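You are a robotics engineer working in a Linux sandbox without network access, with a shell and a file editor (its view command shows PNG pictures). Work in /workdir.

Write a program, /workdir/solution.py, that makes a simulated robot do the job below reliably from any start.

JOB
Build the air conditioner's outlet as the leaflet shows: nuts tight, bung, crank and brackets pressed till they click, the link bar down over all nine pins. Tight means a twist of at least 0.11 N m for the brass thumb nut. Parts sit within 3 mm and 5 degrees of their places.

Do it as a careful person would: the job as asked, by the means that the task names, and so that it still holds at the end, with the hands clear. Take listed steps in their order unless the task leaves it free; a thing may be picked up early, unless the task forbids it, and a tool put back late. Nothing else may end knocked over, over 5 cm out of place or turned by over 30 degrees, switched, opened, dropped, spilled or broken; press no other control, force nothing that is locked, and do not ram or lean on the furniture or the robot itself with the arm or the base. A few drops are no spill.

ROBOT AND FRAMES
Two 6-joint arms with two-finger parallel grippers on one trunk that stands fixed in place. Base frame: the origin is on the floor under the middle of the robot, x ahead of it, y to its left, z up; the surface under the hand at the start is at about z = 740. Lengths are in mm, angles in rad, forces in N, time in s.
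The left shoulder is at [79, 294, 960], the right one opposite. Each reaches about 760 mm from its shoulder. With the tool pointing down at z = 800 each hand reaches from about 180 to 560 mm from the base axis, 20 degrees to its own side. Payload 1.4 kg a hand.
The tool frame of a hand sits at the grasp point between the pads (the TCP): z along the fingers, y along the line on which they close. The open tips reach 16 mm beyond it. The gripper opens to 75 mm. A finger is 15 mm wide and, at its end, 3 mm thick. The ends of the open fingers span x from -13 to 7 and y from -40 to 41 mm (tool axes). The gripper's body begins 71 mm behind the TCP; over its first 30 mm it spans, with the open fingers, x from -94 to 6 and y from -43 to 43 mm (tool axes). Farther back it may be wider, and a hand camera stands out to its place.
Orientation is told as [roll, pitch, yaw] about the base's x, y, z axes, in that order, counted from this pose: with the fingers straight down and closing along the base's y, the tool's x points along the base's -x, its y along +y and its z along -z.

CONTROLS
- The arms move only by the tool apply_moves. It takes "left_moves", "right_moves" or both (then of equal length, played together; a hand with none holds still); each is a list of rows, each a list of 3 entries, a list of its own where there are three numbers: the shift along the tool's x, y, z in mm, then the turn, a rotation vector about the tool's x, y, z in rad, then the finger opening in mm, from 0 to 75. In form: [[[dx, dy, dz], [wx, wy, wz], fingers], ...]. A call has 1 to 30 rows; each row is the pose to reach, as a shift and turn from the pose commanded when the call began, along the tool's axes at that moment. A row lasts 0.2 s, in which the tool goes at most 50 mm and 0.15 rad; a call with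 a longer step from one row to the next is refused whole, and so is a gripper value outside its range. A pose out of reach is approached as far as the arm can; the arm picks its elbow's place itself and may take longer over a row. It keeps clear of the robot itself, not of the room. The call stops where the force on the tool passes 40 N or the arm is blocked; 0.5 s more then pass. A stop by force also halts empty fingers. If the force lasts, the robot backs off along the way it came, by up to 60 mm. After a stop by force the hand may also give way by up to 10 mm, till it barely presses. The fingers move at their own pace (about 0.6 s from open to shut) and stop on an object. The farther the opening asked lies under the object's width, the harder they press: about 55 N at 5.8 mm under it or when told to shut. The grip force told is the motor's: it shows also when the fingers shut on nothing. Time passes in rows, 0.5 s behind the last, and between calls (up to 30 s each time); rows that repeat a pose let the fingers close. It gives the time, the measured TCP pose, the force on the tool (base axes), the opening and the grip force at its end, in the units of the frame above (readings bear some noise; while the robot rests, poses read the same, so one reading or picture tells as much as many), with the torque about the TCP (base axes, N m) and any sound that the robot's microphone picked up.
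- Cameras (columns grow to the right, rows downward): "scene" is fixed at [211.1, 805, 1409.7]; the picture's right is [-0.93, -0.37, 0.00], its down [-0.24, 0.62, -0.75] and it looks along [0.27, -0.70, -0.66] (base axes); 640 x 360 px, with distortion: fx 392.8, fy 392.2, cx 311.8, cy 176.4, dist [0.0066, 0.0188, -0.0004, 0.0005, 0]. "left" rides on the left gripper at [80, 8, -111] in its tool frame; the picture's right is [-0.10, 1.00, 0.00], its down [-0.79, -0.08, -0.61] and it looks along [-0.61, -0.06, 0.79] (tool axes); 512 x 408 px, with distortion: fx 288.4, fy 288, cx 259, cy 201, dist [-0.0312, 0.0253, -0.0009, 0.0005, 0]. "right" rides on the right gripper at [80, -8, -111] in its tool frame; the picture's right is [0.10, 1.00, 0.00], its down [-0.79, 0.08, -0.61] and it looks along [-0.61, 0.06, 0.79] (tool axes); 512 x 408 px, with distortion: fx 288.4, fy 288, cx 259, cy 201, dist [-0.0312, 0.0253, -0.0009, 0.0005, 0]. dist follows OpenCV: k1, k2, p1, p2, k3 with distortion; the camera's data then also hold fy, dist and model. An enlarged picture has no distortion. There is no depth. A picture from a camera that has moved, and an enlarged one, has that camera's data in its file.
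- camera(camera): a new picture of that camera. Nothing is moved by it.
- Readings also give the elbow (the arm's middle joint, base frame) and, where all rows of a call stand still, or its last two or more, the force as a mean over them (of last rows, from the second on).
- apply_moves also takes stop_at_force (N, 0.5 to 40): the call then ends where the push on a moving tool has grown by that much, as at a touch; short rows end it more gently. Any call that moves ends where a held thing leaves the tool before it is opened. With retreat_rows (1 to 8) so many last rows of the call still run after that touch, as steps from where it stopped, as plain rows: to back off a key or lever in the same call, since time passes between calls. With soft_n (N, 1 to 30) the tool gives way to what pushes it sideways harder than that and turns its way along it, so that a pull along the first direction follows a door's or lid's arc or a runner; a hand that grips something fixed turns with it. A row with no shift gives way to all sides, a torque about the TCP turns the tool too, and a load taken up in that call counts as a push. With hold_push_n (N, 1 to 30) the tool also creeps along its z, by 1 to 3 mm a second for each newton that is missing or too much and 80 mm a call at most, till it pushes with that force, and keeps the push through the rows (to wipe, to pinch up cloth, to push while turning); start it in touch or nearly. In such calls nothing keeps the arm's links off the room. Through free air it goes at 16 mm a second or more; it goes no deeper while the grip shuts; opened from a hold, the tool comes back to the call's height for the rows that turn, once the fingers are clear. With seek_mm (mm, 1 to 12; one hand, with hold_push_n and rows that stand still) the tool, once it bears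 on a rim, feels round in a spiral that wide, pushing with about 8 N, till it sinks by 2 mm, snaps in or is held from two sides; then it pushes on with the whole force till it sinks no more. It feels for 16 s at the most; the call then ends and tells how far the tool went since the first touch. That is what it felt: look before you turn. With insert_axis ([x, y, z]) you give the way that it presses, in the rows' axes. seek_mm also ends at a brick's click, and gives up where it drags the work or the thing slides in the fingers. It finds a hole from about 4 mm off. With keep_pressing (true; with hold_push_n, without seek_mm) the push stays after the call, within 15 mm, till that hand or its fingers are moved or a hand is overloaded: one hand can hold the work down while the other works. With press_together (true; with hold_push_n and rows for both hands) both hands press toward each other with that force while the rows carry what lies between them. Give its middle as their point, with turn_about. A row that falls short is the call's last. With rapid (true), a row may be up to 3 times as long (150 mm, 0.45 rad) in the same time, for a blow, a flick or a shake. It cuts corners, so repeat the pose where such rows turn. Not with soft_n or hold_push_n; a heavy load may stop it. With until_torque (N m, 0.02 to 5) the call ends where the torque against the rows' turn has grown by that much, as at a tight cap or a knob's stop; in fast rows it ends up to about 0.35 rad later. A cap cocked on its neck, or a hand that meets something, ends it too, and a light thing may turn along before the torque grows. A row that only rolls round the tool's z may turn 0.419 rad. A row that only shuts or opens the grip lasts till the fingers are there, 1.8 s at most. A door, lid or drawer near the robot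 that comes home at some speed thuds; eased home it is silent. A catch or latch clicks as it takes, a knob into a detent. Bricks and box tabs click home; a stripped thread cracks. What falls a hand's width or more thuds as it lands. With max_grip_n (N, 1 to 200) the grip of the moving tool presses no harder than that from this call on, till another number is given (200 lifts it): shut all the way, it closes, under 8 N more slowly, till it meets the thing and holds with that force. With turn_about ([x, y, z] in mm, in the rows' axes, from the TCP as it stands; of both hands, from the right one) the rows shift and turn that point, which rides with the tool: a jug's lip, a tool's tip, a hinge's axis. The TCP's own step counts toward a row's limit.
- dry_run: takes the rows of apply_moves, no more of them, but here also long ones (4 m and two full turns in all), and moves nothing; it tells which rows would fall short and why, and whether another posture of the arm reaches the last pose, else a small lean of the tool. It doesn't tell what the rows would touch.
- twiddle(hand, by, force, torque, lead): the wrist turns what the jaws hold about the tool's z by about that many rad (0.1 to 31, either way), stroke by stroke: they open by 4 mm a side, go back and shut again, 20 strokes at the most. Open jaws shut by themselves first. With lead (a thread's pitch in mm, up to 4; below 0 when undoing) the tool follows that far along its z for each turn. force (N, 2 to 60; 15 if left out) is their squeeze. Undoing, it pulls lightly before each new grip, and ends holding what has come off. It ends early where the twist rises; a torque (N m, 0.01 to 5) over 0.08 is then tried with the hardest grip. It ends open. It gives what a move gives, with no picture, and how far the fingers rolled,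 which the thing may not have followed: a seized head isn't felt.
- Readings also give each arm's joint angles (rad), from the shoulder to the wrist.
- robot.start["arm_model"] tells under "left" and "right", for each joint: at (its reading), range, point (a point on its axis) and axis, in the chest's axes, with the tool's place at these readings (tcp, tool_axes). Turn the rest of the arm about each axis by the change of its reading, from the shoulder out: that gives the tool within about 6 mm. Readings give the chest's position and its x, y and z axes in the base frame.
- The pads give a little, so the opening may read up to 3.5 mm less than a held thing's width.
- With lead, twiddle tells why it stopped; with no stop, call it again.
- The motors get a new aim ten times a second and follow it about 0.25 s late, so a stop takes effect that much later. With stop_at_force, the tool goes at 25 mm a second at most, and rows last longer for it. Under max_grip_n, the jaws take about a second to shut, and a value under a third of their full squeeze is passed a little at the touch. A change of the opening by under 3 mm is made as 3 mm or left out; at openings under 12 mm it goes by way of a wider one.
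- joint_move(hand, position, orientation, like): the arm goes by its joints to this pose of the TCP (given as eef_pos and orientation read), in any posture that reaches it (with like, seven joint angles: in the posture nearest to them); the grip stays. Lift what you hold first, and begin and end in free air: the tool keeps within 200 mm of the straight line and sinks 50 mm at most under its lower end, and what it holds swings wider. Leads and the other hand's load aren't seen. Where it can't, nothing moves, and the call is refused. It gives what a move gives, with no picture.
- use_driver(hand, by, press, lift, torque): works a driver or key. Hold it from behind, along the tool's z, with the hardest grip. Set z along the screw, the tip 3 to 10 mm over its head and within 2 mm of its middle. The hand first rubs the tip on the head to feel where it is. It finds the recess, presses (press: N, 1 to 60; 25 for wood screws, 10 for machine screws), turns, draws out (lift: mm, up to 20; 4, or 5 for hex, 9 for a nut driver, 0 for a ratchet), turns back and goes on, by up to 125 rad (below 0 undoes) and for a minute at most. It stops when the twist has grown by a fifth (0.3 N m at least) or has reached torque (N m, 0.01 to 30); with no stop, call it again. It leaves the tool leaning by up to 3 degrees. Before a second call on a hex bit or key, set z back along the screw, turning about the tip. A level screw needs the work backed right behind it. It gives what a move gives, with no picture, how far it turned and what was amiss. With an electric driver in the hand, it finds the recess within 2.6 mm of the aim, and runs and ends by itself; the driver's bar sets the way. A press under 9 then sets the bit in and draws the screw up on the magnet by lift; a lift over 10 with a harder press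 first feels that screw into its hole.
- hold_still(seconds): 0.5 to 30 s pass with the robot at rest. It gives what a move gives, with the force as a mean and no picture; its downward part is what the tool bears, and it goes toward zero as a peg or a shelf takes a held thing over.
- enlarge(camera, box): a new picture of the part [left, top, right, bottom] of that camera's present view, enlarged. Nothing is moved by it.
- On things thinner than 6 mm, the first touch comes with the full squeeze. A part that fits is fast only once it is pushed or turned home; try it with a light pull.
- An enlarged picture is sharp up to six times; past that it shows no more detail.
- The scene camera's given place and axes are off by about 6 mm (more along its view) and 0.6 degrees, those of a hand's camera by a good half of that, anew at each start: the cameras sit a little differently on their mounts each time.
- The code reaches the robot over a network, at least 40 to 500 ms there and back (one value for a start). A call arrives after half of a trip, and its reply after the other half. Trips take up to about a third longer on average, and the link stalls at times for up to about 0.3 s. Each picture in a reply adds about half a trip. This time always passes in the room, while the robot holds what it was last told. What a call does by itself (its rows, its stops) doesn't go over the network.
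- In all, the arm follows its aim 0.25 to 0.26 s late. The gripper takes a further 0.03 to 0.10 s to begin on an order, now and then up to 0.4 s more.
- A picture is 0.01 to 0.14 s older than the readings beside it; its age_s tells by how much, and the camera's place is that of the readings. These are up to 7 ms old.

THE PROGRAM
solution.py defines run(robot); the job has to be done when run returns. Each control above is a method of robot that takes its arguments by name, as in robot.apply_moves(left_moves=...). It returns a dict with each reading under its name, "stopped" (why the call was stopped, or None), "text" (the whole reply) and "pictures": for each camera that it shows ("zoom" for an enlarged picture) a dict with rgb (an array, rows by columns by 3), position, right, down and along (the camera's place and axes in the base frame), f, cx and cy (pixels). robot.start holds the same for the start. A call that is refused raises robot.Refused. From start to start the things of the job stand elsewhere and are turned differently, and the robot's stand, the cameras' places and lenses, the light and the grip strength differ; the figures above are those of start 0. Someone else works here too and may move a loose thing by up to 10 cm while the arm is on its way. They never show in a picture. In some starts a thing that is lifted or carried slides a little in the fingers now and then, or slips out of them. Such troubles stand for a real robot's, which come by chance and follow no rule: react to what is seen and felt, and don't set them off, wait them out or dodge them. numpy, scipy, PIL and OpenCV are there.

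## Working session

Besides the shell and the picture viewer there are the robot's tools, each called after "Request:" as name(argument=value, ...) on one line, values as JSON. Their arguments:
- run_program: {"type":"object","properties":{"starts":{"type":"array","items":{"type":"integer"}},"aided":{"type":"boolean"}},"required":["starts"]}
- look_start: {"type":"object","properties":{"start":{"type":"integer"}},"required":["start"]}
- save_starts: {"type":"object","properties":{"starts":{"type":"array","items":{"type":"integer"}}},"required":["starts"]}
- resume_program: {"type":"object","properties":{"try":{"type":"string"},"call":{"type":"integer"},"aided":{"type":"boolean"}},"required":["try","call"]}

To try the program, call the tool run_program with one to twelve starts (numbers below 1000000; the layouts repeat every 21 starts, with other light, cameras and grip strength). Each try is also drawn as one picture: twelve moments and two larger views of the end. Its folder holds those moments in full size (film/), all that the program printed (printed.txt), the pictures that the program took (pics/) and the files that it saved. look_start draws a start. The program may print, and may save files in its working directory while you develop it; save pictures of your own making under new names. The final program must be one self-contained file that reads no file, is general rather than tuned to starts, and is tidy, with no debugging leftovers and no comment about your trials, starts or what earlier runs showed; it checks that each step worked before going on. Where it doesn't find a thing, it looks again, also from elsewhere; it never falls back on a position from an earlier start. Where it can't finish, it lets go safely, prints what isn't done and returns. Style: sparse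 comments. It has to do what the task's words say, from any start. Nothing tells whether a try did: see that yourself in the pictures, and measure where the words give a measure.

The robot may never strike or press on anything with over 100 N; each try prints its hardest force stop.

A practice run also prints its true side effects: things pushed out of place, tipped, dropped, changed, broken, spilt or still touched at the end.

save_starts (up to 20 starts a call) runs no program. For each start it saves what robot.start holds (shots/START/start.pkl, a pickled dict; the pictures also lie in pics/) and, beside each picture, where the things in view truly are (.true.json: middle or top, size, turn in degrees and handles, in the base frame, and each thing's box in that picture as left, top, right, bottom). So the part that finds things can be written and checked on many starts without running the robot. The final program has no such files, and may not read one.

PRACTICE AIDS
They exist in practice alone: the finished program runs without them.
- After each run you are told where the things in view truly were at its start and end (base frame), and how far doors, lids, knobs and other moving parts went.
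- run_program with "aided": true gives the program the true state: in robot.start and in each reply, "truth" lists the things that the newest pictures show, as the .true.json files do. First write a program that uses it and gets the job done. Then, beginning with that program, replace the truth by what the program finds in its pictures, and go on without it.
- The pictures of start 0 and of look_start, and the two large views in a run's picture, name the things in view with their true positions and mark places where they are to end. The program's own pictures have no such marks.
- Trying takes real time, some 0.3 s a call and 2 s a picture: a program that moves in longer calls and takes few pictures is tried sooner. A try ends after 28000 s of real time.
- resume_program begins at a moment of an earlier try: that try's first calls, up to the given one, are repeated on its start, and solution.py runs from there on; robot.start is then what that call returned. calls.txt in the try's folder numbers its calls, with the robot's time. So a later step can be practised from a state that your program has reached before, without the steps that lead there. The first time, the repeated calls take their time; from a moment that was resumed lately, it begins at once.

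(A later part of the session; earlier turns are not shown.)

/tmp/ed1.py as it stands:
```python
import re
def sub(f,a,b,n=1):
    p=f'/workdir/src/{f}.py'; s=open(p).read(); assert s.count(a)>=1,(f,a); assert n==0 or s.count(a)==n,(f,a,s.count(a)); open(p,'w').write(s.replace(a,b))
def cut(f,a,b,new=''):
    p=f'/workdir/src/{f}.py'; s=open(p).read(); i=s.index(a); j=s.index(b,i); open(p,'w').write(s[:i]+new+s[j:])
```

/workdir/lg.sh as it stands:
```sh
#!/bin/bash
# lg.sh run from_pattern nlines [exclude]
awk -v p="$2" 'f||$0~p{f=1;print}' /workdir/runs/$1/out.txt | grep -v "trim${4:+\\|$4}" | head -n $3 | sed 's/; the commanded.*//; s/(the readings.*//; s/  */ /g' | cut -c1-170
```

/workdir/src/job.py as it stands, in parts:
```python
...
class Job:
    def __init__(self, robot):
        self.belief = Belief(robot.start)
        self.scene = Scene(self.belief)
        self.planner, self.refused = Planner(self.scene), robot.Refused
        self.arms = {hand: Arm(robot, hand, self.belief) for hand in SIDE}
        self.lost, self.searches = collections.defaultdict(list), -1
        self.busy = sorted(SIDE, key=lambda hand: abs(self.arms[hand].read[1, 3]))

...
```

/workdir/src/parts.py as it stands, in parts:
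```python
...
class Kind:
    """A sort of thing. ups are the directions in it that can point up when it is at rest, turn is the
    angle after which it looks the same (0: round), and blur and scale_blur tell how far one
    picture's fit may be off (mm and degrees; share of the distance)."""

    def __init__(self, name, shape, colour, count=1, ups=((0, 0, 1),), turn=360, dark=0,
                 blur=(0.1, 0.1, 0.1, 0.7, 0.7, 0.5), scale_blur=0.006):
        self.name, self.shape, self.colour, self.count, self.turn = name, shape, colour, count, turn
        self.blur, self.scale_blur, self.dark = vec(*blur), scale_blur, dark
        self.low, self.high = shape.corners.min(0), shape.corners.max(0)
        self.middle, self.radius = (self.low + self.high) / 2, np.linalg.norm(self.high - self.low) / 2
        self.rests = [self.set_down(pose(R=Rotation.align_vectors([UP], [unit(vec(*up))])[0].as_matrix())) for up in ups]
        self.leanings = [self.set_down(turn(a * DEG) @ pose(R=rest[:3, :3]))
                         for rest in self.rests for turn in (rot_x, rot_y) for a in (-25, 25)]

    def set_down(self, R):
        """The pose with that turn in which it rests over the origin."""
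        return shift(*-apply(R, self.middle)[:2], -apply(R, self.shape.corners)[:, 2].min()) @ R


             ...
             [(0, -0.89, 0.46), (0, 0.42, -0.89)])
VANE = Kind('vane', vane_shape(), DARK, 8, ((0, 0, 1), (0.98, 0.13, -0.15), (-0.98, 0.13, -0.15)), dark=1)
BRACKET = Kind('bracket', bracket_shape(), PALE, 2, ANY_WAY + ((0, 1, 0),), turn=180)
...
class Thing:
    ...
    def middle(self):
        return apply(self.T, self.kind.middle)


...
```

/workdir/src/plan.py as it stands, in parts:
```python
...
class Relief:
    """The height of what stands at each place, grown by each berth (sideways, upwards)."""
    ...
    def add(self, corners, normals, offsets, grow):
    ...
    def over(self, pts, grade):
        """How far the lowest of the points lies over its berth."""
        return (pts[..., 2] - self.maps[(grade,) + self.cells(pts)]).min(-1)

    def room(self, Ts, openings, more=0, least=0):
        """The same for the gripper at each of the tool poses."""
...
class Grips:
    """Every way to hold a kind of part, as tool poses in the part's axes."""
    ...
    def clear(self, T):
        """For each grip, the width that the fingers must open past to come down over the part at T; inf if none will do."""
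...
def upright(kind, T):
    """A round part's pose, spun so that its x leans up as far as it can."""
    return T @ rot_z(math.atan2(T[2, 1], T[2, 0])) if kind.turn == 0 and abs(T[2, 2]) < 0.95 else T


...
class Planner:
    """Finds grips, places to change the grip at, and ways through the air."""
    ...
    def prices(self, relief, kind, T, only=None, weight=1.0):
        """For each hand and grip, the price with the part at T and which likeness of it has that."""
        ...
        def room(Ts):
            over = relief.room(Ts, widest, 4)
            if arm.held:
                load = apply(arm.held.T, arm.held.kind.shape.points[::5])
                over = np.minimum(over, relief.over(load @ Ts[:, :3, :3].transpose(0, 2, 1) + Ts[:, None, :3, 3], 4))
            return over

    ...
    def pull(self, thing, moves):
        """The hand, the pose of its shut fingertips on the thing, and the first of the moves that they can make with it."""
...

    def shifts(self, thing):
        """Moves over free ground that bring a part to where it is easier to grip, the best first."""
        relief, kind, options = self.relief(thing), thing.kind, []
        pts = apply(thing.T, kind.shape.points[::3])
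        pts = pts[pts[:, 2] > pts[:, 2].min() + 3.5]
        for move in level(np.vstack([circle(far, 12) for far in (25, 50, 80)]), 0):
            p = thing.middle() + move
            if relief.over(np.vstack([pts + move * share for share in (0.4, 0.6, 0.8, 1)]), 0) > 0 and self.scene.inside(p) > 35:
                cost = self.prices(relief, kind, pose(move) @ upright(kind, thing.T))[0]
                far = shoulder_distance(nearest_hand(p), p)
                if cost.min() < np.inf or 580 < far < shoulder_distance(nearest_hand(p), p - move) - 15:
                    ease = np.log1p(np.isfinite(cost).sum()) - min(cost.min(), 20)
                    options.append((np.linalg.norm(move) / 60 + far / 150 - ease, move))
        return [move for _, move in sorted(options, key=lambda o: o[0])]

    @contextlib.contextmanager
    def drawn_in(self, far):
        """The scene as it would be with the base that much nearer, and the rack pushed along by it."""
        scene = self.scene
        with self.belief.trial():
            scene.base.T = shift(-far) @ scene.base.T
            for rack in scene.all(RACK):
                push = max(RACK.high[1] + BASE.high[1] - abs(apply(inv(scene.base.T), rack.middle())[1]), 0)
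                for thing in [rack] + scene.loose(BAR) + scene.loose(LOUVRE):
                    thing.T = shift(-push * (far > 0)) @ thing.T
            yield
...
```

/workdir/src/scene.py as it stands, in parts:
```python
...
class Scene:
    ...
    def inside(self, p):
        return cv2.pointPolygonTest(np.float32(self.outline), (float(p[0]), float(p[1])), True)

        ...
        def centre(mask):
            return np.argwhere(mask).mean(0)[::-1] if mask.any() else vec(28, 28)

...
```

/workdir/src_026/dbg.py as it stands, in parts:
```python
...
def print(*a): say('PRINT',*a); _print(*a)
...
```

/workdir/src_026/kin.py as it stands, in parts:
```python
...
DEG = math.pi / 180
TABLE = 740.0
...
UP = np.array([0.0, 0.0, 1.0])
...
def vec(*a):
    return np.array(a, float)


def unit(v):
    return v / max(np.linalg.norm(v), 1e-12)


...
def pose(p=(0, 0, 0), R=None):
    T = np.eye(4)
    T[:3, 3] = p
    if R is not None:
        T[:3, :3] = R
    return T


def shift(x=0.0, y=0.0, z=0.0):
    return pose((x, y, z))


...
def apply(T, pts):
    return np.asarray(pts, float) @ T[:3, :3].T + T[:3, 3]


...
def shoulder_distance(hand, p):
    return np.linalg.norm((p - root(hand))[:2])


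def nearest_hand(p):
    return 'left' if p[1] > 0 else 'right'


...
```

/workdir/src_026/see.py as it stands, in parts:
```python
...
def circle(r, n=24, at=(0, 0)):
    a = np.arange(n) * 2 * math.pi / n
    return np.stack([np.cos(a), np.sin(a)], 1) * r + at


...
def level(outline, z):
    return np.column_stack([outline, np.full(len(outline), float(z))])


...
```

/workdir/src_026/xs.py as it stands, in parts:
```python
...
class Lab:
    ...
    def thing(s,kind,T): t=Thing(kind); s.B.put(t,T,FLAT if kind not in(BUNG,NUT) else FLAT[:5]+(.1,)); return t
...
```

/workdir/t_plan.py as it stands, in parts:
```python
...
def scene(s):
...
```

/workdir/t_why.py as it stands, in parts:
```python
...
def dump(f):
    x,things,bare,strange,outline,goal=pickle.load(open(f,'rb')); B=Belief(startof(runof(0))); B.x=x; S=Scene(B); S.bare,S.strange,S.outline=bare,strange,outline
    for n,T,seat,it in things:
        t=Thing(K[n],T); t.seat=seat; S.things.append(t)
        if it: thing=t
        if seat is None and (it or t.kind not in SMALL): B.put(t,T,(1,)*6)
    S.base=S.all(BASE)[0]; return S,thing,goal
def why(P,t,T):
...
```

View /workdir/v/a.jpg

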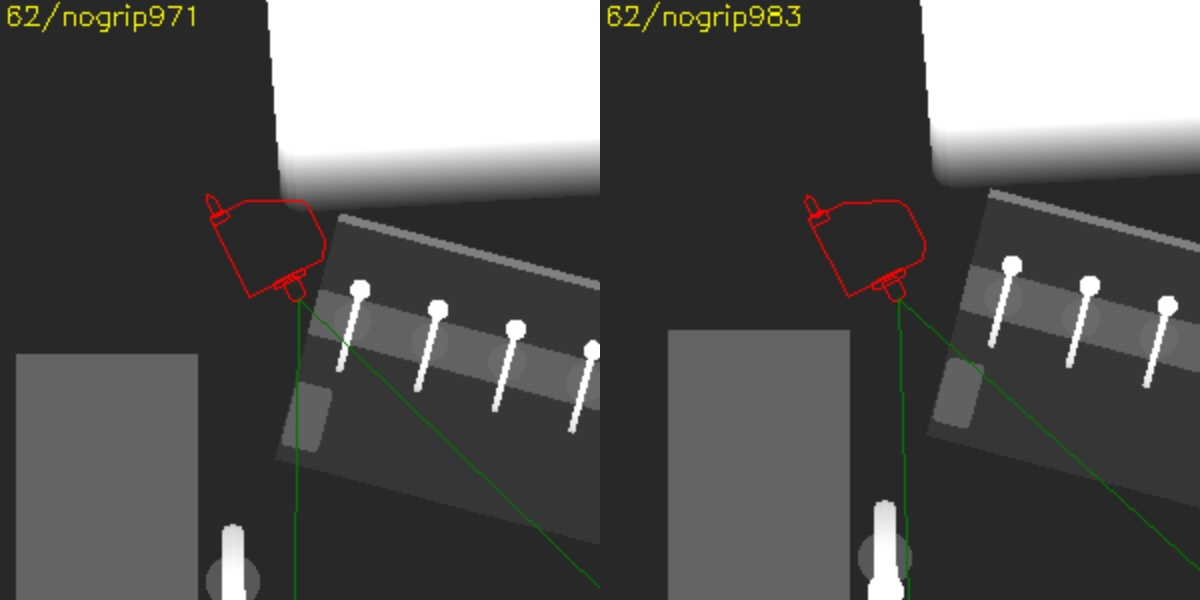

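```bash
cd /workdir; python - <<'E'
exec(open('/tmp/ed1.py').read())
cut('plan','    def shifts(self','    @contextlib','''    def shifts(self, thing):
        """Moves over free ground that start a part on its way to where it is easier to grip, the best first."""
        relief, kind, options = self.relief(thing), thing.kind, []
        pts = apply(thing.T, kind.shape.points[::3])
        pts = pts[pts[:, 2] > pts[:, 2].min() + 3.5]
        steps = level(np.vstack([circle(far, 12) for far in (25, 50, 80)]), 0)
        ways, seen = [[]], set()
        for _ in range(3):
            ways, starts = [], ways * (not options)
            for way, step in [(way, step) for way in starts for step in steps]:
                move = sum(way, step)
                p, cell = thing.middle() + move, tuple(np.round(move / 30))
                swept = np.vstack([pts + move - step * share for share in (0, 0.2, 0.4, 0.6)])
                if way and cell in seen or relief.over(swept, 0) <= 0 or self.scene.inside(p) < 35:
                    continue
                seen.add(cell)
                ways.append(way + [step])
                cost = self.prices(relief, kind, pose(move) @ upright(kind, thing.T))[0]
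                far = shoulder_distance(nearest_hand(p), p)
                if cost.min() < np.inf or 580 < far < shoulder_distance(nearest_hand(p), p - move) - 15:
                    ease = np.log1p(np.isfinite(cost).sum()) - min(cost.min(), 20)
                    options.append((np.linalg.norm(move) / 60 + far / 150 - ease, ways[-1][0]))
        return [move for _, move in sorted(options, key=lambda o: o[0])]

''')
sub('parts','''    def __init__(self, name, shape, colour, count=1, ups=((0, 0, 1),), turn=360, dark=0,
''','''    def __init__(self, name, shape, colour, count=1, ups=((0, 0, 1),), turn=360, dark=0, propped=(),
''')
cut('parts','        self.rests = [','    def set_down','''        self.rests = [self.rest(up) for up in ups]
        self.leanings = [self.set_down(turn(a * DEG) @ pose(R=rest[:3, :3]))
                         for rest in self.rests for turn in (rot_x, rot_y) for a in (-25, 25)]
        self.leanings += [self.rest(up) for up in propped]

    def rest(self, up):
        return self.set_down(pose(R=Rotation.align_vectors([UP], [unit(vec(*up))])[0].as_matrix()))

''')
sub('parts','''(-0.98, 0.13, -0.15)), dark=1)''','''(-0.98, 0.13, -0.15)), dark=1,
            propped=[(x, y, 0) for x in (-0.6, 0, 0.6) for y in (-1, 1)])''')
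sub('parts','''ups are the directions in it that can point up when it is at rest, turn is the
    angle after which it looks the same (0: round), and blur and scale_blur tell how far one
    picture's fit may be off (mm and degrees; share of the distance)."""''','''ups are the directions in it that can point up when it is at rest, propped those that
    can while it leans on something, turn is the angle after which it looks the same (0: round), and blur and
    scale_blur tell how far one picture's fit may be off (mm and degrees; share of the distance)."""''')
E
cat > t_w.py <<'E'
from t_why import *
for f in ('026_start62/nogrip971','026_start62/nogrip983'):
    S,t,g=dump(f'runs/{f}.pkl'); P=Planner(S); t0=time.time(); m=P.shifts(t); print(len(m),time.time()-t0,m[:3]); r=P.pull(t,m); print(r and (r[0],r[2]))
E
python t_w.py; ./lg.sh 026_start47 'c71[5-9] ' 40 'see base\|misfit' | cut -c1-150; grep -n "bracket" runs/026_start45/out.txt | grep -v " v[0-9]" | sed 's/  */ /g' | cut -c1-130 | head -60
```

```text
6 1.3546416759490967 [array([-25. ,  43.3,   0. ]), array([ 0., 50.,  0.]), array([25. , 43.3,  0. ])]
('left', array([-25. ,  43.3,   0. ]))
0 1.4256739616394043 []
None
1348 c717 v255 see vane block 0.99/77 s7 [-2.3 1.7 1.5 0.3 0. 0.2] 
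1348 c718 v256 see vane 0.87/107 s1 [ 0.1 -0.1 1.3 0.2 0.3 0. ] 
1348 c718 examine vane True [196.5 203. 740. ] y0 t0 w1.28
1348 c718 carry vane left w46.5 cost5.2 from [195.4 201.3 787.5] y-180 t10 to [516. 86.7 792.1] y83 t10 base
1359 c721 v257 see vane 0.00/0 s0 [ 0. 0. 0. -0. 0. -0.] BAD
1361 c723 v258 see vane 0.00/0 s0 [ 0. 0. 0. -0. 0. -0.] BAD
1364 c724 ! l F [-0.3 1.2 1.9] M [0.01, 0.02, 0.0] z796.7 w 60.0 left hand out of reach, approached as far as the arm can: row 8 (row 8: the arm would
1364 c724 PRINT again: the arm was stopped
1368 c727 v259 see vane block 0.99/75 s3 [-1.5 0.8 1.3 0.2 0. 0.1] 
1368 c728 v260 see vane 0.86/106 s0 [ 0.2 -0.1 0.3 0.1 0.3 0. ] 
1368 c728 examine vane True [196.5 203. 740. ] y0 t0 w1.28
1368 c728 carry vane left w46.5 cost6.0 from [195.4 201.3 787.5] y-180 t10 to [516.1 86.7 792.1] y83 t10 base
1378 c731 v261 see vane 0.00/0 s0 [ 0. 0. 0. -0. -0. 0.] BAD
1381 c733 v262 see vane 0.00/0 s0 [ 0. 0. 0. -0. -0. 0.] BAD
1384 c734 ! l F [-1.3 1. 1.4] M [0.01, 0.04, 0.02] z796.6 w 60.0 left hand out of reach, approached as far as the arm can: row 8 (row 8: the arm would
1384 c734 PRINT again: the arm was stopped
1388 c737 v263 see vane block 0.98/74 s3 [-1.5 -0.1 1.4 0.1 -0. -0. ] 
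1388 c738 v264 see vane 0.87/106 s0 [ 0.2 -0.1 0.2 0.2 0.3 0. ] 
1388 c738 examine vane True [196. 202.9 740. ] y0 t0 w1.24
1400 c742 v266 see vane 0.84/122 s11 [ 1.8 2.1 -0.2 0. 0. 0.3] 
1400 c742 carry vane left w46.5 cost6.4 from [196.6 201.5 783.3] y-179 t0 to [515.5 85.4 788.1] y83 t0 base
1408 c745 v267 see vane 0.85/57 s2 [ 0.6 0.9 0.5 -0.4 0. -0.1] 
1411 c747 v268 see vane 1.00/7 s0 [ 0. 0.2 0.2 -0.3 0.1 -0. ] BAD
1415 c749 v269 see vane 0.00/0 s0 [ 0. 0. 0. -0. -0. 0.] BAD
1420 c753 v270 held vane 0.65/109 s8 [-4.7 0.7 2. -0.4 -2. -0.2] 
1420 c753 picked inhand [-1.5 0.3 -0.2 -0.6 -2.4 -0.2]
1420 c753 place w 45.6 56.4
1427 c757 v272 held vane 0.55/84 s24 [ 2.7 -0.3 -1.7 0.4 -1.1 -0. ] 
1427 c757 at [-2.3 2.2 35. ] [0.1 0.3 0.5] F [-5.3 3.3 0. ]
1431 c759 v273 held vane 0.56/89 s4 [ 0.8 -0.1 -0.7 0.1 -0.9 -0.1] 
1431 c759 at [-1.9 0.8 10.5] [0.1 0.8 0.2] F [ 5. -3. -0.9]
1434 c761 v274 held vane 0.50/88 s1 [ 0.4 -0.1 -0.5 0.1 -0.8 -0.1] 
1434 c761 at [-0.9 0.3 11.7] [0. 0.3 0.1] F [ 5.3 -2.9 -1.3]
1437 c763 v275 held vane 0.60/89 s1 [ 0.3 -0. -0.4 0.2 -0.6 -0. ] 
1437 c763 at [-0.1 -0.1 6.3] [-0.2 0.2 0.1] F [-10.2 6. 0.8]
1440 c765 v276 held vane 0.58/90 s1 [ 0.3 -0. -0.5 0.1 -0.6 -0.1] 
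1440 c765 at [-0.2 -0.2 4. ] [-0.1 0.3 0.1] F [ 2.7 -0.6 1.4]
1443 c766 placed F [-4.6 1.4 -1. ]
1443 c766 release w 45.6
1446 c770 v278 see vane 0.80/130 s0 [ 0.1 1.3 1.2 0. -0.1 0.6] 
43: 80 c51 thing bracket [ 465.6 -452.9 745.8] y149 t90 w1.47
44: 80 c51 thing bracket [ 767.3 -385.2 745.7] y179 t90 w1.39
107: 205 c105 thing bracket [ 465.6 -452.9 745.8] y149 t90 w1.47
108: 205 c105 thing bracket [ 767.3 -385.2 745.7] y179 t90 w1.39
1211:1987 c1093 FIT bracket [-195. -39. 4.7] cpu336
1214:1996 c1097 examine bracket True [ 765. -387.9 745.7] y174 t90 w1.46
1216:1996 c1097 pull bracket 13 ('right', '[ 767.6 -374.5 766.2] y-90 t54', array([-69.3, -40. , 0. ]))
1229:2024 c1109 forget bracket [ 695.2 -428.1 745.8] y170 t90
1230:2024 c1109 forget bracket [ 695.2 -428.1 745.8] y170 t90
1231:2024 c1109 PRINT again: the bracket is not where it seemed to be
1234:2029 c1113 examine bracket True [ 761.2 -390.5 745.7] y-164 t90 w1.27
1236:2029 c1113 pull bracket 12 ('right', '[ 759.9 -371.7 767.8] y-120 t54', array([-80., 0., 0.]))
1249:2055 c1125 forget bracket [ 681.4 -391.2 745.8] y-165 t90
1250:2055 c1125 forget bracket [ 681.4 -391.2 745.8] y-165 t90
1251:2055 c1125 PRINT again: the bracket is not where it seemed to be
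1254:2058 c1128 examine bracket True [ 795. -364.9 746. ] y-162 t89 w1.21
1258:2065 c1131 examine bracket False [ 795. -364.9 746. ] y-162 t89 w0.00
1261:2072 c1134 examine bracket True [ 762.3 -387.6 745.9] y174 t90 w1.47
1263:2072 c1134 pull bracket 13 ('right', '[ 765. -374.4 766.3] y-90 t54', array([-69.3, -40. , 0. ]))
1276:2100 c1146 forget bracket [ 693.2 -429.4 745.7] y170 t90
1277:2100 c1146 forget bracket [ 693.2 -429.4 745.7] y170 t90
1278:2100 c1146 PRINT again: the bracket is not where it seemed to be
1281:2103 c1149 examine bracket True [ 740.3 -404. 745.9] y-157 t90 w1.32
1283:2103 c1149 pull bracket 12 ('right', '[ 746.3 -392.4 768. ] y105 t54', array([-69.3, 40. , 0. ]))
1296:2128 c1161 forget bracket [ 671.9 -363. 745.9] y-166 t90
1297:2128 c1161 forget bracket [ 671.9 -363. 745.9] y-166 t90
1298:2128 c1161 PRINT again: the bracket is not where it seemed to be
1301:2131 c1164 examine bracket True [ 741. -401.5 745.8] y-175 t90 w1.36
1303:2131 c1164 pull bracket 11 ('right', '[ 747.1 -389.9 768. ] y105 t54', array([-69.3, 40. , 0. ]))
1316:2156 c1176 forget bracket [ 672. -361.3 745.9] y-172 t90
1317:2156 c1176 forget bracket [ 672. -361.3 745.9] y-172 t90
1318:2156 c1176 PRINT again: the bracket is not where it seemed to be
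1321:2159 c1179 examine bracket True [ 741. -401.4 745.8] y-151 t90 w1.40
1323:2159 c1179 pull bracket 11 ('right', '[ 747. -389.7 768. ] y105 t54', array([-69.3, 40. , 0. ]))
1337:2185 c1192 examine bracket True [ 677.3 -369.6 745.6] y-171 t90 w0.00
1340:2189 c1195 carry bracket right w40.9 cost20.9 from [ 681.5 -354.7 759.6] y172 t40 to [371.6 -79.2 767.4] y-113 t40 table
1360:2242 c1218 examine bracket True [384.5 -86.9 753.6] y-160 t90 w1.36
1361:2242 c1218 carry bracket left w30.0 cost11.8 from [366.3 -54.9 766.8] y119 t50 to [364.5 -78.6 784.2] y30 t40 table
1382:2295 c1244 examine bracket True [379.9 -72.1 747.5] y30 t0 w1.46
1383:2295 c1244 carry bracket left w30.0 cost3.5 from [378.6 -72.8 783.9] y30 t10 to [544.4 155.3 780. ] y-99 t10 base
1421:2344 c1279 measure bracket [-195.2 -39.1 5.6] [-0.2 0.3 -0.1] ray [ 2.8 -0.1 9.6] base [552.3 -44.9] -99.7
1423:2344 c1279 FITTED bracket base [552.3 -44.9 739.1] y-100 t0
1424:2344 c1279 FIT bracket [195. -39. 4.7] cpu409
1429:2357 c1284 examine bracket True [ 462.2 -453.6 745.9] y154 t90 w1.44
1430:2357 c1284 carry bracket right w30.0 cost14.7 from [ 479.3 -443.3 760.5] y-149 t0 to [ 486.8 -338.2 775.6] y60 t0 table
1451:2398 c1308 examine bracket True [ 496.4 -320. 761. ] y122 t90 w1.49
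1452:2398 c1308 carry bracket right w30.0 cost10.6 from [ 477.9 -351.8 774.3] y-120 t50 to [ 481.4 -347.5 792. ] y60 t40 table
1473:2440 c1331 examine bracket True [ 487.8 -334.3 755. ] y60 t0 w1.48
1474:2440 c1331 carry bracket right w30.0 cost2.5 from [ 487.8 -334.3 791.5] y-120 t0 to [ 481.8 -231. 780.4] y80 t0 base
1514:2482 c1366 measure bracket [194.2 -39.3 5.8] [-0.5 0.7 0.1] ray [-4.1 0. 9.1] base [553.9 -46.5] -99.8
1516:2482 c1366 FITTED bracket base [553.9 -46.5 739. ] y-100 t0
1615:2647 c1455 thing bracket [ 803.5 -296.2 745.9] y-88 t1 w1.48
1623:2647 c1455 thing bracket [789.6 93. 745.8] y-88 t0 w1.46
```

```bash
cd /workdir; awk 'NR>=1214 && NR<=1340' runs/026_start45/out.txt | grep "pull\|!\|see bracket" | sed 's/M \[[^]]*\]//; s/; the commanded.*//; s/(the readings.*//; s/  */ /g' | cut -c1-190; grep -c "pull bracket" runs/02[456]*/out.txt | grep -v ":0"
```

```text
1996 c1097 pull bracket 13 ('right', '[ 767.6 -374.5 766.2] y-90 t54', array([-69.3, -40. , 0. ]))
1999 c1098 ! r F [-1.6 0. 1. ] z847.5 w 0.0
2002 c1099 ! r F [-1.9 0.4 1. ] z794.3 w 0.0
2004 c1100 ! r F [-5. 0.7 0.8] z792.0 w 0.0
2004 c1101 v404 see bracket 0.97/102 s1 [-0.8 -0.8 0.7 -0. 0.4 -0. ] 
2006 c1102 ! r F [ 4.3 -0.7 -1.1] z767.5 w 0.0
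2009 c1103 ! r F [-6. 1.2 2.5] z764.1 w 0.0
2015 c1104 ! r F [ 4.4 -0.9 -1.4] z758.0 w 0.0
2016 c1105 ! r F [ 7.6 -1.6 -3.8] z759.2 w 0.0
2018 c1106 ! r F [ 0.6 -0.4 -1.9] z787.1 w 0.0
2029 c1113 v407 see bracket 0.91/106 s0 [ 0.2 0.1 -1. 0.1 -0. 0.1] 
2029 c1113 pull bracket 12 ('right', '[ 759.9 -371.7 767.8] y-120 t54', array([-80., 0., 0.]))
2033 c1114 ! r F [ 1.4 -1.7 0.1] z793.9 w 0.0
2035 c1115 ! r F [-11.9 2.1 2.5] z795.0 w 0.0
2036 c1116 ! r F [-11. 0.9 1.8] z791.8 w 0.0
2036 c1117 v408 see bracket 0.94/91 s2 [ 0.2 -1.7 1.1 0. -0.3 0.2] 
2039 c1118 ! r F [ 5.1 0.1 -1.1] z769.1 w 0.0
2041 c1119 ! r F [ 7.2 -1.1 -0.2] z766.2 w 0.0
2048 c1120 ! r F [2. 0.3 0. ] z761.1 w 0.0
2049 c1121 ! r F [-0.2 0.3 0. ] z761.0 w 0.0
2051 c1122 ! r F [ 3.8 -0.7 -0.9] z789.8 w 0.0
2058 c1128 v411 see bracket 0.68/86 s1 [-3.9 -2.1 0.5 0.3 -0.8 -0.5] 
2065 c1131 v413 see bracket 0.45/73 s12 [-4.2 -4.9 -1.1 -1.3 1.7 -0.2] BAD
2065 c1131 v413 see bracket 0.43/74 s2 [-6.7 -2.9 0.1 -1.5 1.7 1.6] BAD
2072 c1134 v415 see bracket 0.91/110 s0 [ 0. -0. -0.2 -0.1 -0.5 0.1] 
2072 c1134 pull bracket 13 ('right', '[ 765. -374.4 766.3] y-90 t54', array([-69.3, -40. , 0. ]))
2075 c1135 ! r F [-4. 0.5 -0.4] z846.9 w 0.0
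2078 c1136 ! r F [-3.2 1. 0.4] z793.6 w 0.0
2079 c1137 ! r F [-6. 1.9 1.6] z793.0 w 0.0
2079 c1138 v416 see bracket 0.97/104 s6 [-0.9 -4.2 -0. -0. 0.1 -0.2] 
2082 c1139 ! r F [ 5.4 -1.1 -1.9] z766.5 w 0.0
2084 c1140 ! r F [-1.4 -0.1 1.8] z764.9 w 0.0
2091 c1141 ! r F [ 5.7 -1. -2.4] z760.0 w 0.0
2091 c1142 ! r F [ 0.2 -0.2 -1. ] z760.0 w 0.0
2094 c1143 ! r F [ 4.2 -1.2 -1.8] z789.4 w 0.0
2103 c1149 v419 see bracket 0.88/106 s0 [ 0.3 -0.1 -0.2 0.1 -0.3 -0. ] 
2103 c1149 pull bracket 12 ('right', '[ 746.3 -392.4 768. ] y105 t54', array([-69.3, 40. , 0. ]))
2106 c1150 ! r F [ 7.9 -0.6 -1.5] z801.6 w 0.0
2108 c1151 ! r F [-8.3 0.8 1.7] z793.9 w 0.0
2109 c1152 ! r F [ 3.1 -0.6 -0.3] z792.7 w 0.0
2109 c1153 v420 see bracket 0.90/100 s5 [ 1. 2.8 0.6 -0. -0.2 0.4] 
2112 c1154 ! r F [-1.6 -0.3 -0.4] z770.5 w 0.0
2114 c1155 ! r F [-3.5 1. 2.1] z766.5 w 0.0
2121 c1156 ! r F [ 3.8 -0.2 -1.6] z760.4 w 0.0
2121 c1157 ! r F [ 0.3 -0.1 -1.5] z760.9 w 0.0
2124 c1158 ! r F [ 4.3 -0.8 -1.2] z790.0 w 0.0
2131 c1164 v423 see bracket 0.88/104 s0 [ 0.7 -0.2 -0.4 0. -0.3 0. ] 
2131 c1164 pull bracket 11 ('right', '[ 747.1 -389.9 768. ] y105 t54', array([-69.3, 40. , 0. ]))
2134 c1165 ! r F [-1.8 -0.6 0.7] z799.4 w 0.0
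2136 c1166 ! r F [-0.7 -0.7 0.1] z795.4 w 0.0
2137 c1167 ! r F [-1.7 0.4 -0.1] z792.1 w 0.0
2137 c1168 v424 see bracket 0.92/99 s0 [ 0.5 0.4 0.6 0. -0.1 0.1] 
2140 c1169 ! r F [-3. 0.7 1.2] z772.5 w 0.0
2142 c1170 ! r F [ 3.1 -0.1 2.2] z766.8 w 0.0
2149 c1171 ! r F [ 3.5 0.2 -1.6] z760.0 w 0.0
2150 c1172 ! r F [-3.9 0.9 1.3] z760.1 w 0.0
2152 c1173 ! r F [ 2.1 -0.6 -0.6] z788.5 w 0.0
2159 c1179 v427 see bracket 0.89/106 s0 [ 0.7 -0.2 -0.4 0.2 -0.2 -0. ] 
2159 c1179 pull bracket 11 ('right', '[ 747. -389.7 768. ] y105 t54', array([-69.3, 40. , 0. ]))
2162 c1180 ! r F [ 3.4 -0.3 -0.8] z802.2 w 0.0
2164 c1181 ! r F [-7.1 0.6 0.1] z795.5 w 0.0
2166 c1182 ! r F [12.4 -1.8 -2.8] z792.4 w 0.0
2166 c1183 v428 see bracket 0.90/99 s1 [ 0.5 0.3 1.1 -0. -0.3 -0. ] 
2169 c1184 ! r F [-6.9 1.4 1.5] z771.8 w 0.0
2171 c1185 ! r F [-4.9 0.5 2.3] z765.9 w 0.0
2178 c1186 ! r F [ 3.5 -0.2 0.1] z765.3 w 0.0
2178 c1187 ! r F [ 3.4 1. -0.2] z765.1 w 0.0
2181 c1188 ! r F [-1.2 0. 0.2] z795.3 w 0.0
2185 c1192 v430 see bracket 0.99/84 s5 [ 5.9 -8.7 -0.6 -0.1 -0.2 8.6] 
2189 c1195 v432 see bracket 0.96/75 s1 [ 0.3 0.3 -0.3 -0.6 0.1 -0.2] 
runs/025_start14/out.txt:1
runs/025_start19/out.txt:1
runs/026_start45/out.txt:6
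```

```bash
cd /workdir; cat > t_w.py <<'E'
from t_why import *
S,t,g=dump(f'runs/026_start62/nogrip983.pkl'); P=Planner(S); print(S.outline, t.middle())
rel=P.relief(t)
for d in ((0,50),(0,100),(0,150),(-50,150),(-100,160),(-200,160)):
    T=shift(*d)@t.T; p=apply(T,t.kind.middle); pts=apply(T,t.kind.shape.points[::3]); pts = pts[pts[:, 2] > pts[:, 2].min() + 3.5]
    print(d,p.round(),round(S.inside(p)),rel.over(pts,0),why(P,t,T))
E
python t_w.py
```

```text
[[ 230.64 -331.42]
 [ 948.79 -337.38]
 [ 958.19  795.82]
 [ 240.05  801.78]] [647.86 332.6  745.7 ]
(0, 50) [648. 383. 746.] 307 3.08194792580548 l r562 n259 reach34 room6 both0 allowed0 bestroom-0.5 bestease0.00
(0, 100) [648. 433. 746.] 307 3.08194792580548 l r570 n259 reach33 room9 both0 allowed0 bestroom-0.6 bestease0.00
(0, 150) [648. 483. 746.] 308 3.08194792580548 l r583 n259 reach31 room10 both0 allowed0 bestroom-0.6 bestease0.00
(-50, 150) [598. 483. 746.] 316 3.08194792580548 l r535 n259 reach37 room8 both0 allowed0 bestroom-0.5 bestease0.00
(-100, 160) [548. 493. 746.] 307 3.08194792580548 l r491 n259 reach43 room10 both0 allowed0 bestroom-0.2 bestease0.00
(-200, 160) [448. 493. 746.] 210 3.08194792580548 l r400 n259 reach55 room10 both4 allowed4 bestroom0.5 bestease0.78
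```

```bash
cd /workdir; for f in runs/02[0-6]_start*/out.txt; do awk -v f=$f '/examine vane True/{ly=($0~/ t(7|8|9)[0-9] /)} ly&&/carry vane|PRINT|FITTED vane|picked/{print substr(f,6,12), $0} /FITTED/{ly=0}' $f; done | sed 's/  */ /g' | cut -c1-170 | grep -v "62/\|start62" | head -60; grep -h "slipped\|left the tool" runs/02[0-6]_start*/out.txt | grep PRINT | sed 's/.*PRINT//' | sort | uniq -c
```

```text
024_start26/ 1663 c891 PRINT again: no grip reaches the vane and its place
024_start26/ 1674 c897 PRINT again: no grip reaches the vane and its place
024_start26/ 1674 c897 FITTED vane False base [513. 65.8 739.5] y-103 t0
025_start20/ 1984 c937 PRINT again: the vane is not where it seemed to be
025_start20/ 2129 c1002 PRINT again: the vane is not where it seemed to be
025_start20/ 2236 c1052 PRINT again: no vane is to be seen
025_start20/ 2383 c1114 PRINT again: the vane is not where it seemed to be
025_start20/ 2399 c1119 PRINT again: the vane is not where it seemed to be
025_start20/ 2518 c1171 PRINT again: no vane is to be seen
025_start20/ 2644 c1223 PRINT again: no vane is to be seen
025_start20/ 2806 c1292 PRINT again: the vane is not where it seemed to be
025_start20/ 2806 c1292 FITTED vane False base [523.3 97.4 739.2] y-92 t0
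025_start7/o 1728 c882 PRINT again: the vane is not where it seemed to be
025_start7/o 1822 c915 PRINT again: the vane is not where it seemed to be
025_start7/o 1878 c934 PRINT again: the vane is not where it seemed to be
025_start7/o 1962 c963 PRINT again: the vane is not where it seemed to be
025_start7/o 2334 c1111 PRINT again: the vane is not where it seemed to be
025_start7/o 2402 c1137 PRINT again: the vane is not where it seemed to be
025_start7/o 2824 c1343 PRINT again: no grip reaches the vane and its place
025_start7/o 2848 c1356 PRINT again: the vane is not where it seemed to be
025_start7/o 2866 c1362 PRINT again: the vane is not where it seemed to be
025_start7/o 3012 c1424 PRINT again: no grip reaches the vane and its place
025_start7/o 3030 c1433 PRINT again: no grip reaches the vane and its place
025_start7/o 3048 c1442 PRINT again: no grip reaches the vane and its place
025_start7/o 3067 c1451 PRINT again: no grip reaches the vane and its place
025_start7/o 3085 c1460 PRINT again: no grip reaches the vane and its place
025_start7/o 3103 c1469 PRINT again: no grip reaches the vane and its place
025_start7/o 3103 c1469 FITTED vane False base [561.7 -50.6 739.4] y-90 t0
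026_start44/ 1695 c722 carry vane left w4.4 cost19.5 from [373.7 263.4 758.3] y-89 t18 to [434.3 285.5 815.3] y135 t70 vane block
026_start44/ 1726 c724 PRINT again: the vane does not lie as it did
026_start44/ 1758 c736 PRINT again: the vane is not where it seemed to be
      1  again: the vane has slipped out of the fingers
```

```bash
cd /workdir; sed -n 25,60p t_plan.py | cut -c1-200; cat src/e1.py | head -70; cat > t_w.py <<'E'
from off import *
G=Grips(VANE); rel=Relief([])
for rest in VANE.rests[1:]:
    T=shift(400,200,TABLE)@rest; c=G.clear(T); k=np.flatnonzero(c<np.inf); Ts=T@G.G[k]
    r=np.minimum(rel.room(Ts,c[k]+6),rel.room(Ts,G.width[k]))
    print('heights',[apply(T,p)[2].round(1)-TABLE for p in ((0,0,4.5),(0,21.3,20),(0,-24.85,20),(0,21.3,35),(0,-24.85,35),(0,17,60))])
    for i in np.argsort(-r)[:40]:
        g=G.G[k[i]]; print(G.centre[k[i]].round(),G.width[k[i]].round(1),'room %.1f'%r[i],'tilt now %.0f'%(math.acos(-Ts[i][2,2])/DEG),'cam-down' if Ts[i][2,0]<0 else 'toe-down','tilt upright %.0f'%(math.acos(-g[2,2])/DEG),'cost',G.cost[k[i]].round(1))
    break
E
python t_w.py
```

```text
        return 'SLIDE(%d,%s,t%.0f,w%d)'%(far,plan[0][0],tilt(S.base.T@plan[1]),plan[2])
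    far=P.late_shortfall(32)
    if far: out.append(slide(far+8))
    for kind,seats,entry in STEPS:
        for i,seat in enumerate(seats):
            goal=Site(seat,S.base,entry,0); L=S.loose(kind)
            if not L: out.append(kind.name+' NONE'); continue
            c=[P.leg(t,goal,detours=False) for t in L] if len(L)>1 else [None]
            t=min(zip(L,c),key=lambda tc:(tc[1].cost if tc[1] else 50)+gap(tc[0].T,P.world(goal))[0]/500-100*(tc[0].middle()[0]>S.base.T[0,3] and abs(apply(inv(S.base.T),tc[0].middle())[0])<205))[0]; 
            for n in range(7):
                leg=P.leg(t,goal,seats[i+1:])
                if leg is None:
                    far=P.shortfall(t,goal)
                    if far: txt+=slide(far+8)+' '; continue
                    plan=P.pull(t,P.shifts(t))
                    if plan is None: txt+='FAIL(@%s)'%t.T[:3,3].round(); break
                    txt+='DRAG(%s,t%.0f,%d,%d) '%(plan[0][0],tilt(plan[1]),*plan[2][:2]); t.T=pose(plan[2])@t.T
                    continue
                A=t.T@leg.G; t.T=P.world(leg.site)@leg.onto; txt+='%s%.0f/%.0f%s '%(leg.hand[0],tilt(A),tilt(t.T@leg.G),('p' if kind is VANE and 4<leg.width<9 else 'w' if kind in (VANE,BAR) and leg.wi
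                if leg.site is goal: break
            t.seat=seat; out.append(txt.strip().replace(' ',','))
    return f'{s} {time.time()-t0:.0f}s '+' '.join(out).replace(' van:',' ')
t0=time.time(); GR={k:Grips(k) for k in HOLDS}
if __name__=='__main__':
    from multiprocessing import Pool
    cv2.setNumThreads(1)
    for r in Pool(2).imap(one,[int(a) for a in sys.argv[1:]] or range(20)): print(r,flush=True)

def EXPERIMENT(J,mode):
    _N['limit']=150
    LOG=[]
    def lash():
        J.use(None); J.survey(True); base=J.scene.base
        for hand in SIDE:
            p=apply(base.T,(0,13,15)); p=min((apply(base.T,(x,13,15)) for x in (-160,160)),key=lambda p:shoulder_distance(hand,p))
            arm=J.approach(hand,p); hand=arm.hand
            r=unit((arm.read[:3,3]-root(hand))*(1,1,0)); t=np.cross(UP,r); home=arm.sent
            pts=p+45*AXES
            J.sight(arm,base); J.scene.see(arm.look(pts,3),base)
            def rec(name):
                v=arm.look(pts,3)
                with J.belief.trial():
                    J.belief.loosen(base,(3,3,1.5,.2,.2,.3),p); T0=base.T
                    J.scene.paint(v); f=J.belief.match(v,base)
                d=p-apply(f.T@inv(T0),p); m=(arm.read-home)[:3,3]; c=(arm.sent-home)[:3,3]
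                say('lash',hand,name,'cmd t%.1f z%.1f'%(c@t,c[2]),'read t%.1f r%.1f z%.1f'%(m@t,m@r,m[2]),'dev t%.2f r%.2f z%.2f'%(d@t,d@r,d[2]),'sc%.2f'%f.score,'F t%.1f r%.1f'%(arm.force@t,arm.force@r),'R%.0f'%shoulder_distance(hand,p))
            at=lambda a,z=0,b=0: pose(t*a+UP*z+r*b)@home
            if mode=='lashA':
                for a in [1,2,3,4,5,6,5,4,3,2,1,0,-1,-2,-3,-2,-1,0,1]: arm.play([at(a)]+arm.stir(at(a),3)); rec('step')
                for i in range(8): arm.play(arm.stir(at(1),6)); rec('stir')
            else:
                for s in (1,-1,1,-1):
                    arm.play([at(-6*s,8)]*3); arm.play([at(-a*s,8) for a in (5,4,3,2,1,0)]+arm.stir(at(0,8),3)); rec('from%d'%s)
                    arm.play([at(0,z) for z in (6.5,5,3.5,2,.5)]+arm.stir(at(0,0),3)); rec('down')
                    arm.play([at(0,z) for z in (3,6,8)]+arm.stir(at(0,8),3)); rec('up')
                    arm.play([at(0,8,2)]+arm.stir(at(0,8,2),6)); rec('radial')
                    arm.play([at(s*1,8,2)]+arm.stir(at(s*1,8,2),6)); rec('on')
                    arm.play([at(0,8,2)]+arm.stir(at(0,8,2),6)); rec('back')
    if mode.startswith('lash'): J.run=lash; return
    place0=J.place; rng=np.random.default_rng(1); left=[1]
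    def place(arm,site,onto):
        thing,kind,entry=arm.held,arm.held.kind,site.entry
        if site.anchor is not J.scene.base or kind.name not in mode or not left[0]: return place0(arm,site,onto)
        left[0]-=1
        goal=lambda rise=0.,n=(0,0): J.planner.world(site)@shift(*n,rise)@onto
        aim=lambda *a: goal(*a)@inv(thing.T)
        J.travel(arm,raised(aim(),entry+25)); J.sight(arm,site.anchor); J.watch(arm,site.anchor,goal())
        for variant,off in [('peck',0),('seek',1.8),('spiral',1.3),('peck',0),('seek',1.8),('spiral',1.3),('peck',0),('seek',0),('spiral',0),('peck',0),('seek',2.5),('spiral',0)]:
            a=rng.uniform(0,6.28); n=off*vec(math.cos(a),math.sin(a))
            J.hover(arm,aim(entry+3,n)); J.watch(arm,site.anchor,goal()); b0=site.anchor.T
            if variant=='peck': arm.line(aim(entry-4,n),1.5,3)
            if variant=='spiral':
                k=np.arange(24); rr=.6+1.6*k/23
                arm.play([arm.aim(aim(entry+1.5,n))]+[arm.aim(aim(entry+.5-3*i/23,n+r*vec(math.cos(i*math.pi/3),math.sin(i*math.pi/3)))) for i,r in zip(k,rr)]+[arm.aim(aim(entry-z,n)) for z in (3,3.5,4,4.1,4)])
            if variant=='seek':
                arm.line(aim(entry+.5,n),1.5,2); _N['press']=1
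                try: arm.play([arm.sent]*3,hold_push_n=6,seek_mm=4,insert_axis=(arm.pose()[:3,:3].T@-UP).tolist())
                except Exception as e: say('REFUSED',str(e)[:300])
                arm.sent,arm.doubt=arm.read,4*SCATTER; _N['press']=0
            with J.belief.trial():
                J.belief.loosen(site.anchor,(3,3,3,1,1,1),goal()[:3,3]); J.watch(arm,site.anchor,goal())
                m=_misfit(kind,arm.pose()@thing.T,goal()); d=(arm.pose()@thing.T-goal())[:2,3]
            J.go(arm,aim(entry+6),3,1); J.sight(arm,site.anchor)
            say('TRIAL',kind.name,variant,off,'IN' if m[1]<entry-2.2 else 'out','depth%.1f'%(entry-m[1]),d,'base moved',(site.anchor.T-b0)[:2,3],'tilt%.0f'%(tilt(arm.pose())/DEG))
        return place0(arm,site,onto)
    J.place=place
heights [np.float64(10.100000000000023), np.float64(10.5), np.float64(4.5), np.float64(8.299999999999955), np.float64(2.2999999999999545), np.float64(3.8999999999999773)]
[0. 0. 4.] 7.8 room 3.2 tilt now 8 toe-down tilt upright 100 cost 3.8
[0. 0. 4.] 7.8 room 3.0 tilt now 11 cam-down tilt upright 90 cost 3.8
[0. 0. 4.] 7.8 room 2.2 tilt now 14 toe-down tilt upright 110 cost 5.3
[0. 0. 4.] 7.8 room 1.0 tilt now 23 toe-down tilt upright 120 cost 5.3
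[ 0. -2. 25.] 46.2 room 0.2 tilt now 8 cam-down tilt upright 100 cost 2.3
[ 0. -2. 25.] 46.2 room 0.1 tilt now 8 toe-down tilt upright 100 cost 2.3
[ 0. -2. 25.] 46.2 room -0.1 tilt now 11 cam-down tilt upright 90 cost 2.3
[ 0. -2. 25.] 46.2 room -0.2 tilt now 14 cam-down tilt upright 110 cost 2.3
[ 0. 17. 62.] 4.4 room -0.2 tilt now 7 cam-down tilt upright 100 cost 9.3
[ 0. 17. 62.] 4.4 room -0.2 tilt now 8 cam-down tilt upright 100 cost 9.3
[0. 0. 4.] 7.8 room -0.4 tilt now 32 toe-down tilt upright 130 cost 5.3
[ 0. -2. 25.] 46.2 room -0.5 tilt now 20 cam-down tilt upright 80 cost 2.3
[ 0. -2. 25.] 46.2 room -0.6 tilt now 23 cam-down tilt upright 120 cost 2.3
[ 0. 17. 62.] 4.4 room -0.6 tilt now 13 cam-down tilt upright 110 cost 9.3
[ 0. -2. 25.] 46.2 room -0.6 tilt now 11 toe-down tilt upright 90 cost 2.3
[ 0. 17. 62.] 4.4 room -0.7 tilt now 14 cam-down tilt upright 110 cost 9.3
[ 0. -2. 25.] 46.2 room -0.7 tilt now 30 cam-down tilt upright 70 cost 2.3
[ 0. -2. 25.] 46.2 room -0.8 tilt now 32 cam-down tilt upright 130 cost 2.3
[ 0. -2. 25.] 46.2 room -0.9 tilt now 14 toe-down tilt upright 110 cost 2.3
[ 0. -2. 25.] 46.2 room -1.0 tilt now 37 cam-down tilt upright 135 cost 2.3
[ 0. -2. 25.] 46.2 room -1.1 tilt now 39 cam-down tilt upright 60 cost 2.3
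[ 0. 17. 62.] 4.4 room -1.1 tilt now 11 toe-down tilt upright 90 cost 9.3
[ 0. 17. 62.] 4.4 room -1.1 tilt now 11 toe-down tilt upright 90 cost 9.3
[ 0. -2. 25.] 46.2 room -1.2 tilt now 42 cam-down tilt upright 140 cost 2.3
[ 0. -2. 35.] 46.2 room -1.3 tilt now 8 cam-down tilt upright 100 cost 2.3
[ 0. -2. 25.] 46.2 room -1.3 tilt now 8 toe-down tilt upright 100 cost 1.8
[ 0. -2. 25.] 46.2 room -1.3 tilt now 8 cam-down tilt upright 100 cost 1.8
[ 0. -2. 35.] 46.2 room -1.4 tilt now 8 toe-down tilt upright 100 cost 2.3
[ 0. -2. 25.] 46.2 room -1.4 tilt now 49 cam-down tilt upright 50 cost 2.3
[ 0. -2. 25.] 46.2 room -1.5 tilt now 52 cam-down tilt upright 150 cost 2.3
[ 0. -2. 25.] 46.2 room -1.6 tilt now 54 cam-down tilt upright 45 cost 2.3
[ 0. -2. 35.] 46.2 room -1.6 tilt now 11 cam-down tilt upright 90 cost 2.3
[ 0. -2. 25.] 46.2 room -1.7 tilt now 20 toe-down tilt upright 80 cost 2.3
[ 0. -2. 35.] 46.2 room -1.7 tilt now 14 cam-down tilt upright 110 cost 2.3
[ 0. -2. 25.] 46.2 room -1.8 tilt now 11 toe-down tilt upright 90 cost 1.8
[ 0. -2. 25.] 46.2 room -1.9 tilt now 11 cam-down tilt upright 90 cost 1.8
[ 0. -2. 25.] 46.2 room -2.0 tilt now 14 toe-down tilt upright 110 cost 1.8
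[ 0. -2. 35.] 46.2 room -2.0 tilt now 20 cam-down tilt upright 80 cost 2.3
[-0. 17. 62.] 4.4 room -2.0 tilt now 22 cam-down tilt upright 100 cost 9.3
[ 0. 17. 62.] 4.4 room -2.0 tilt now 22 cam-down tilt upright 100 cost 9.3
```

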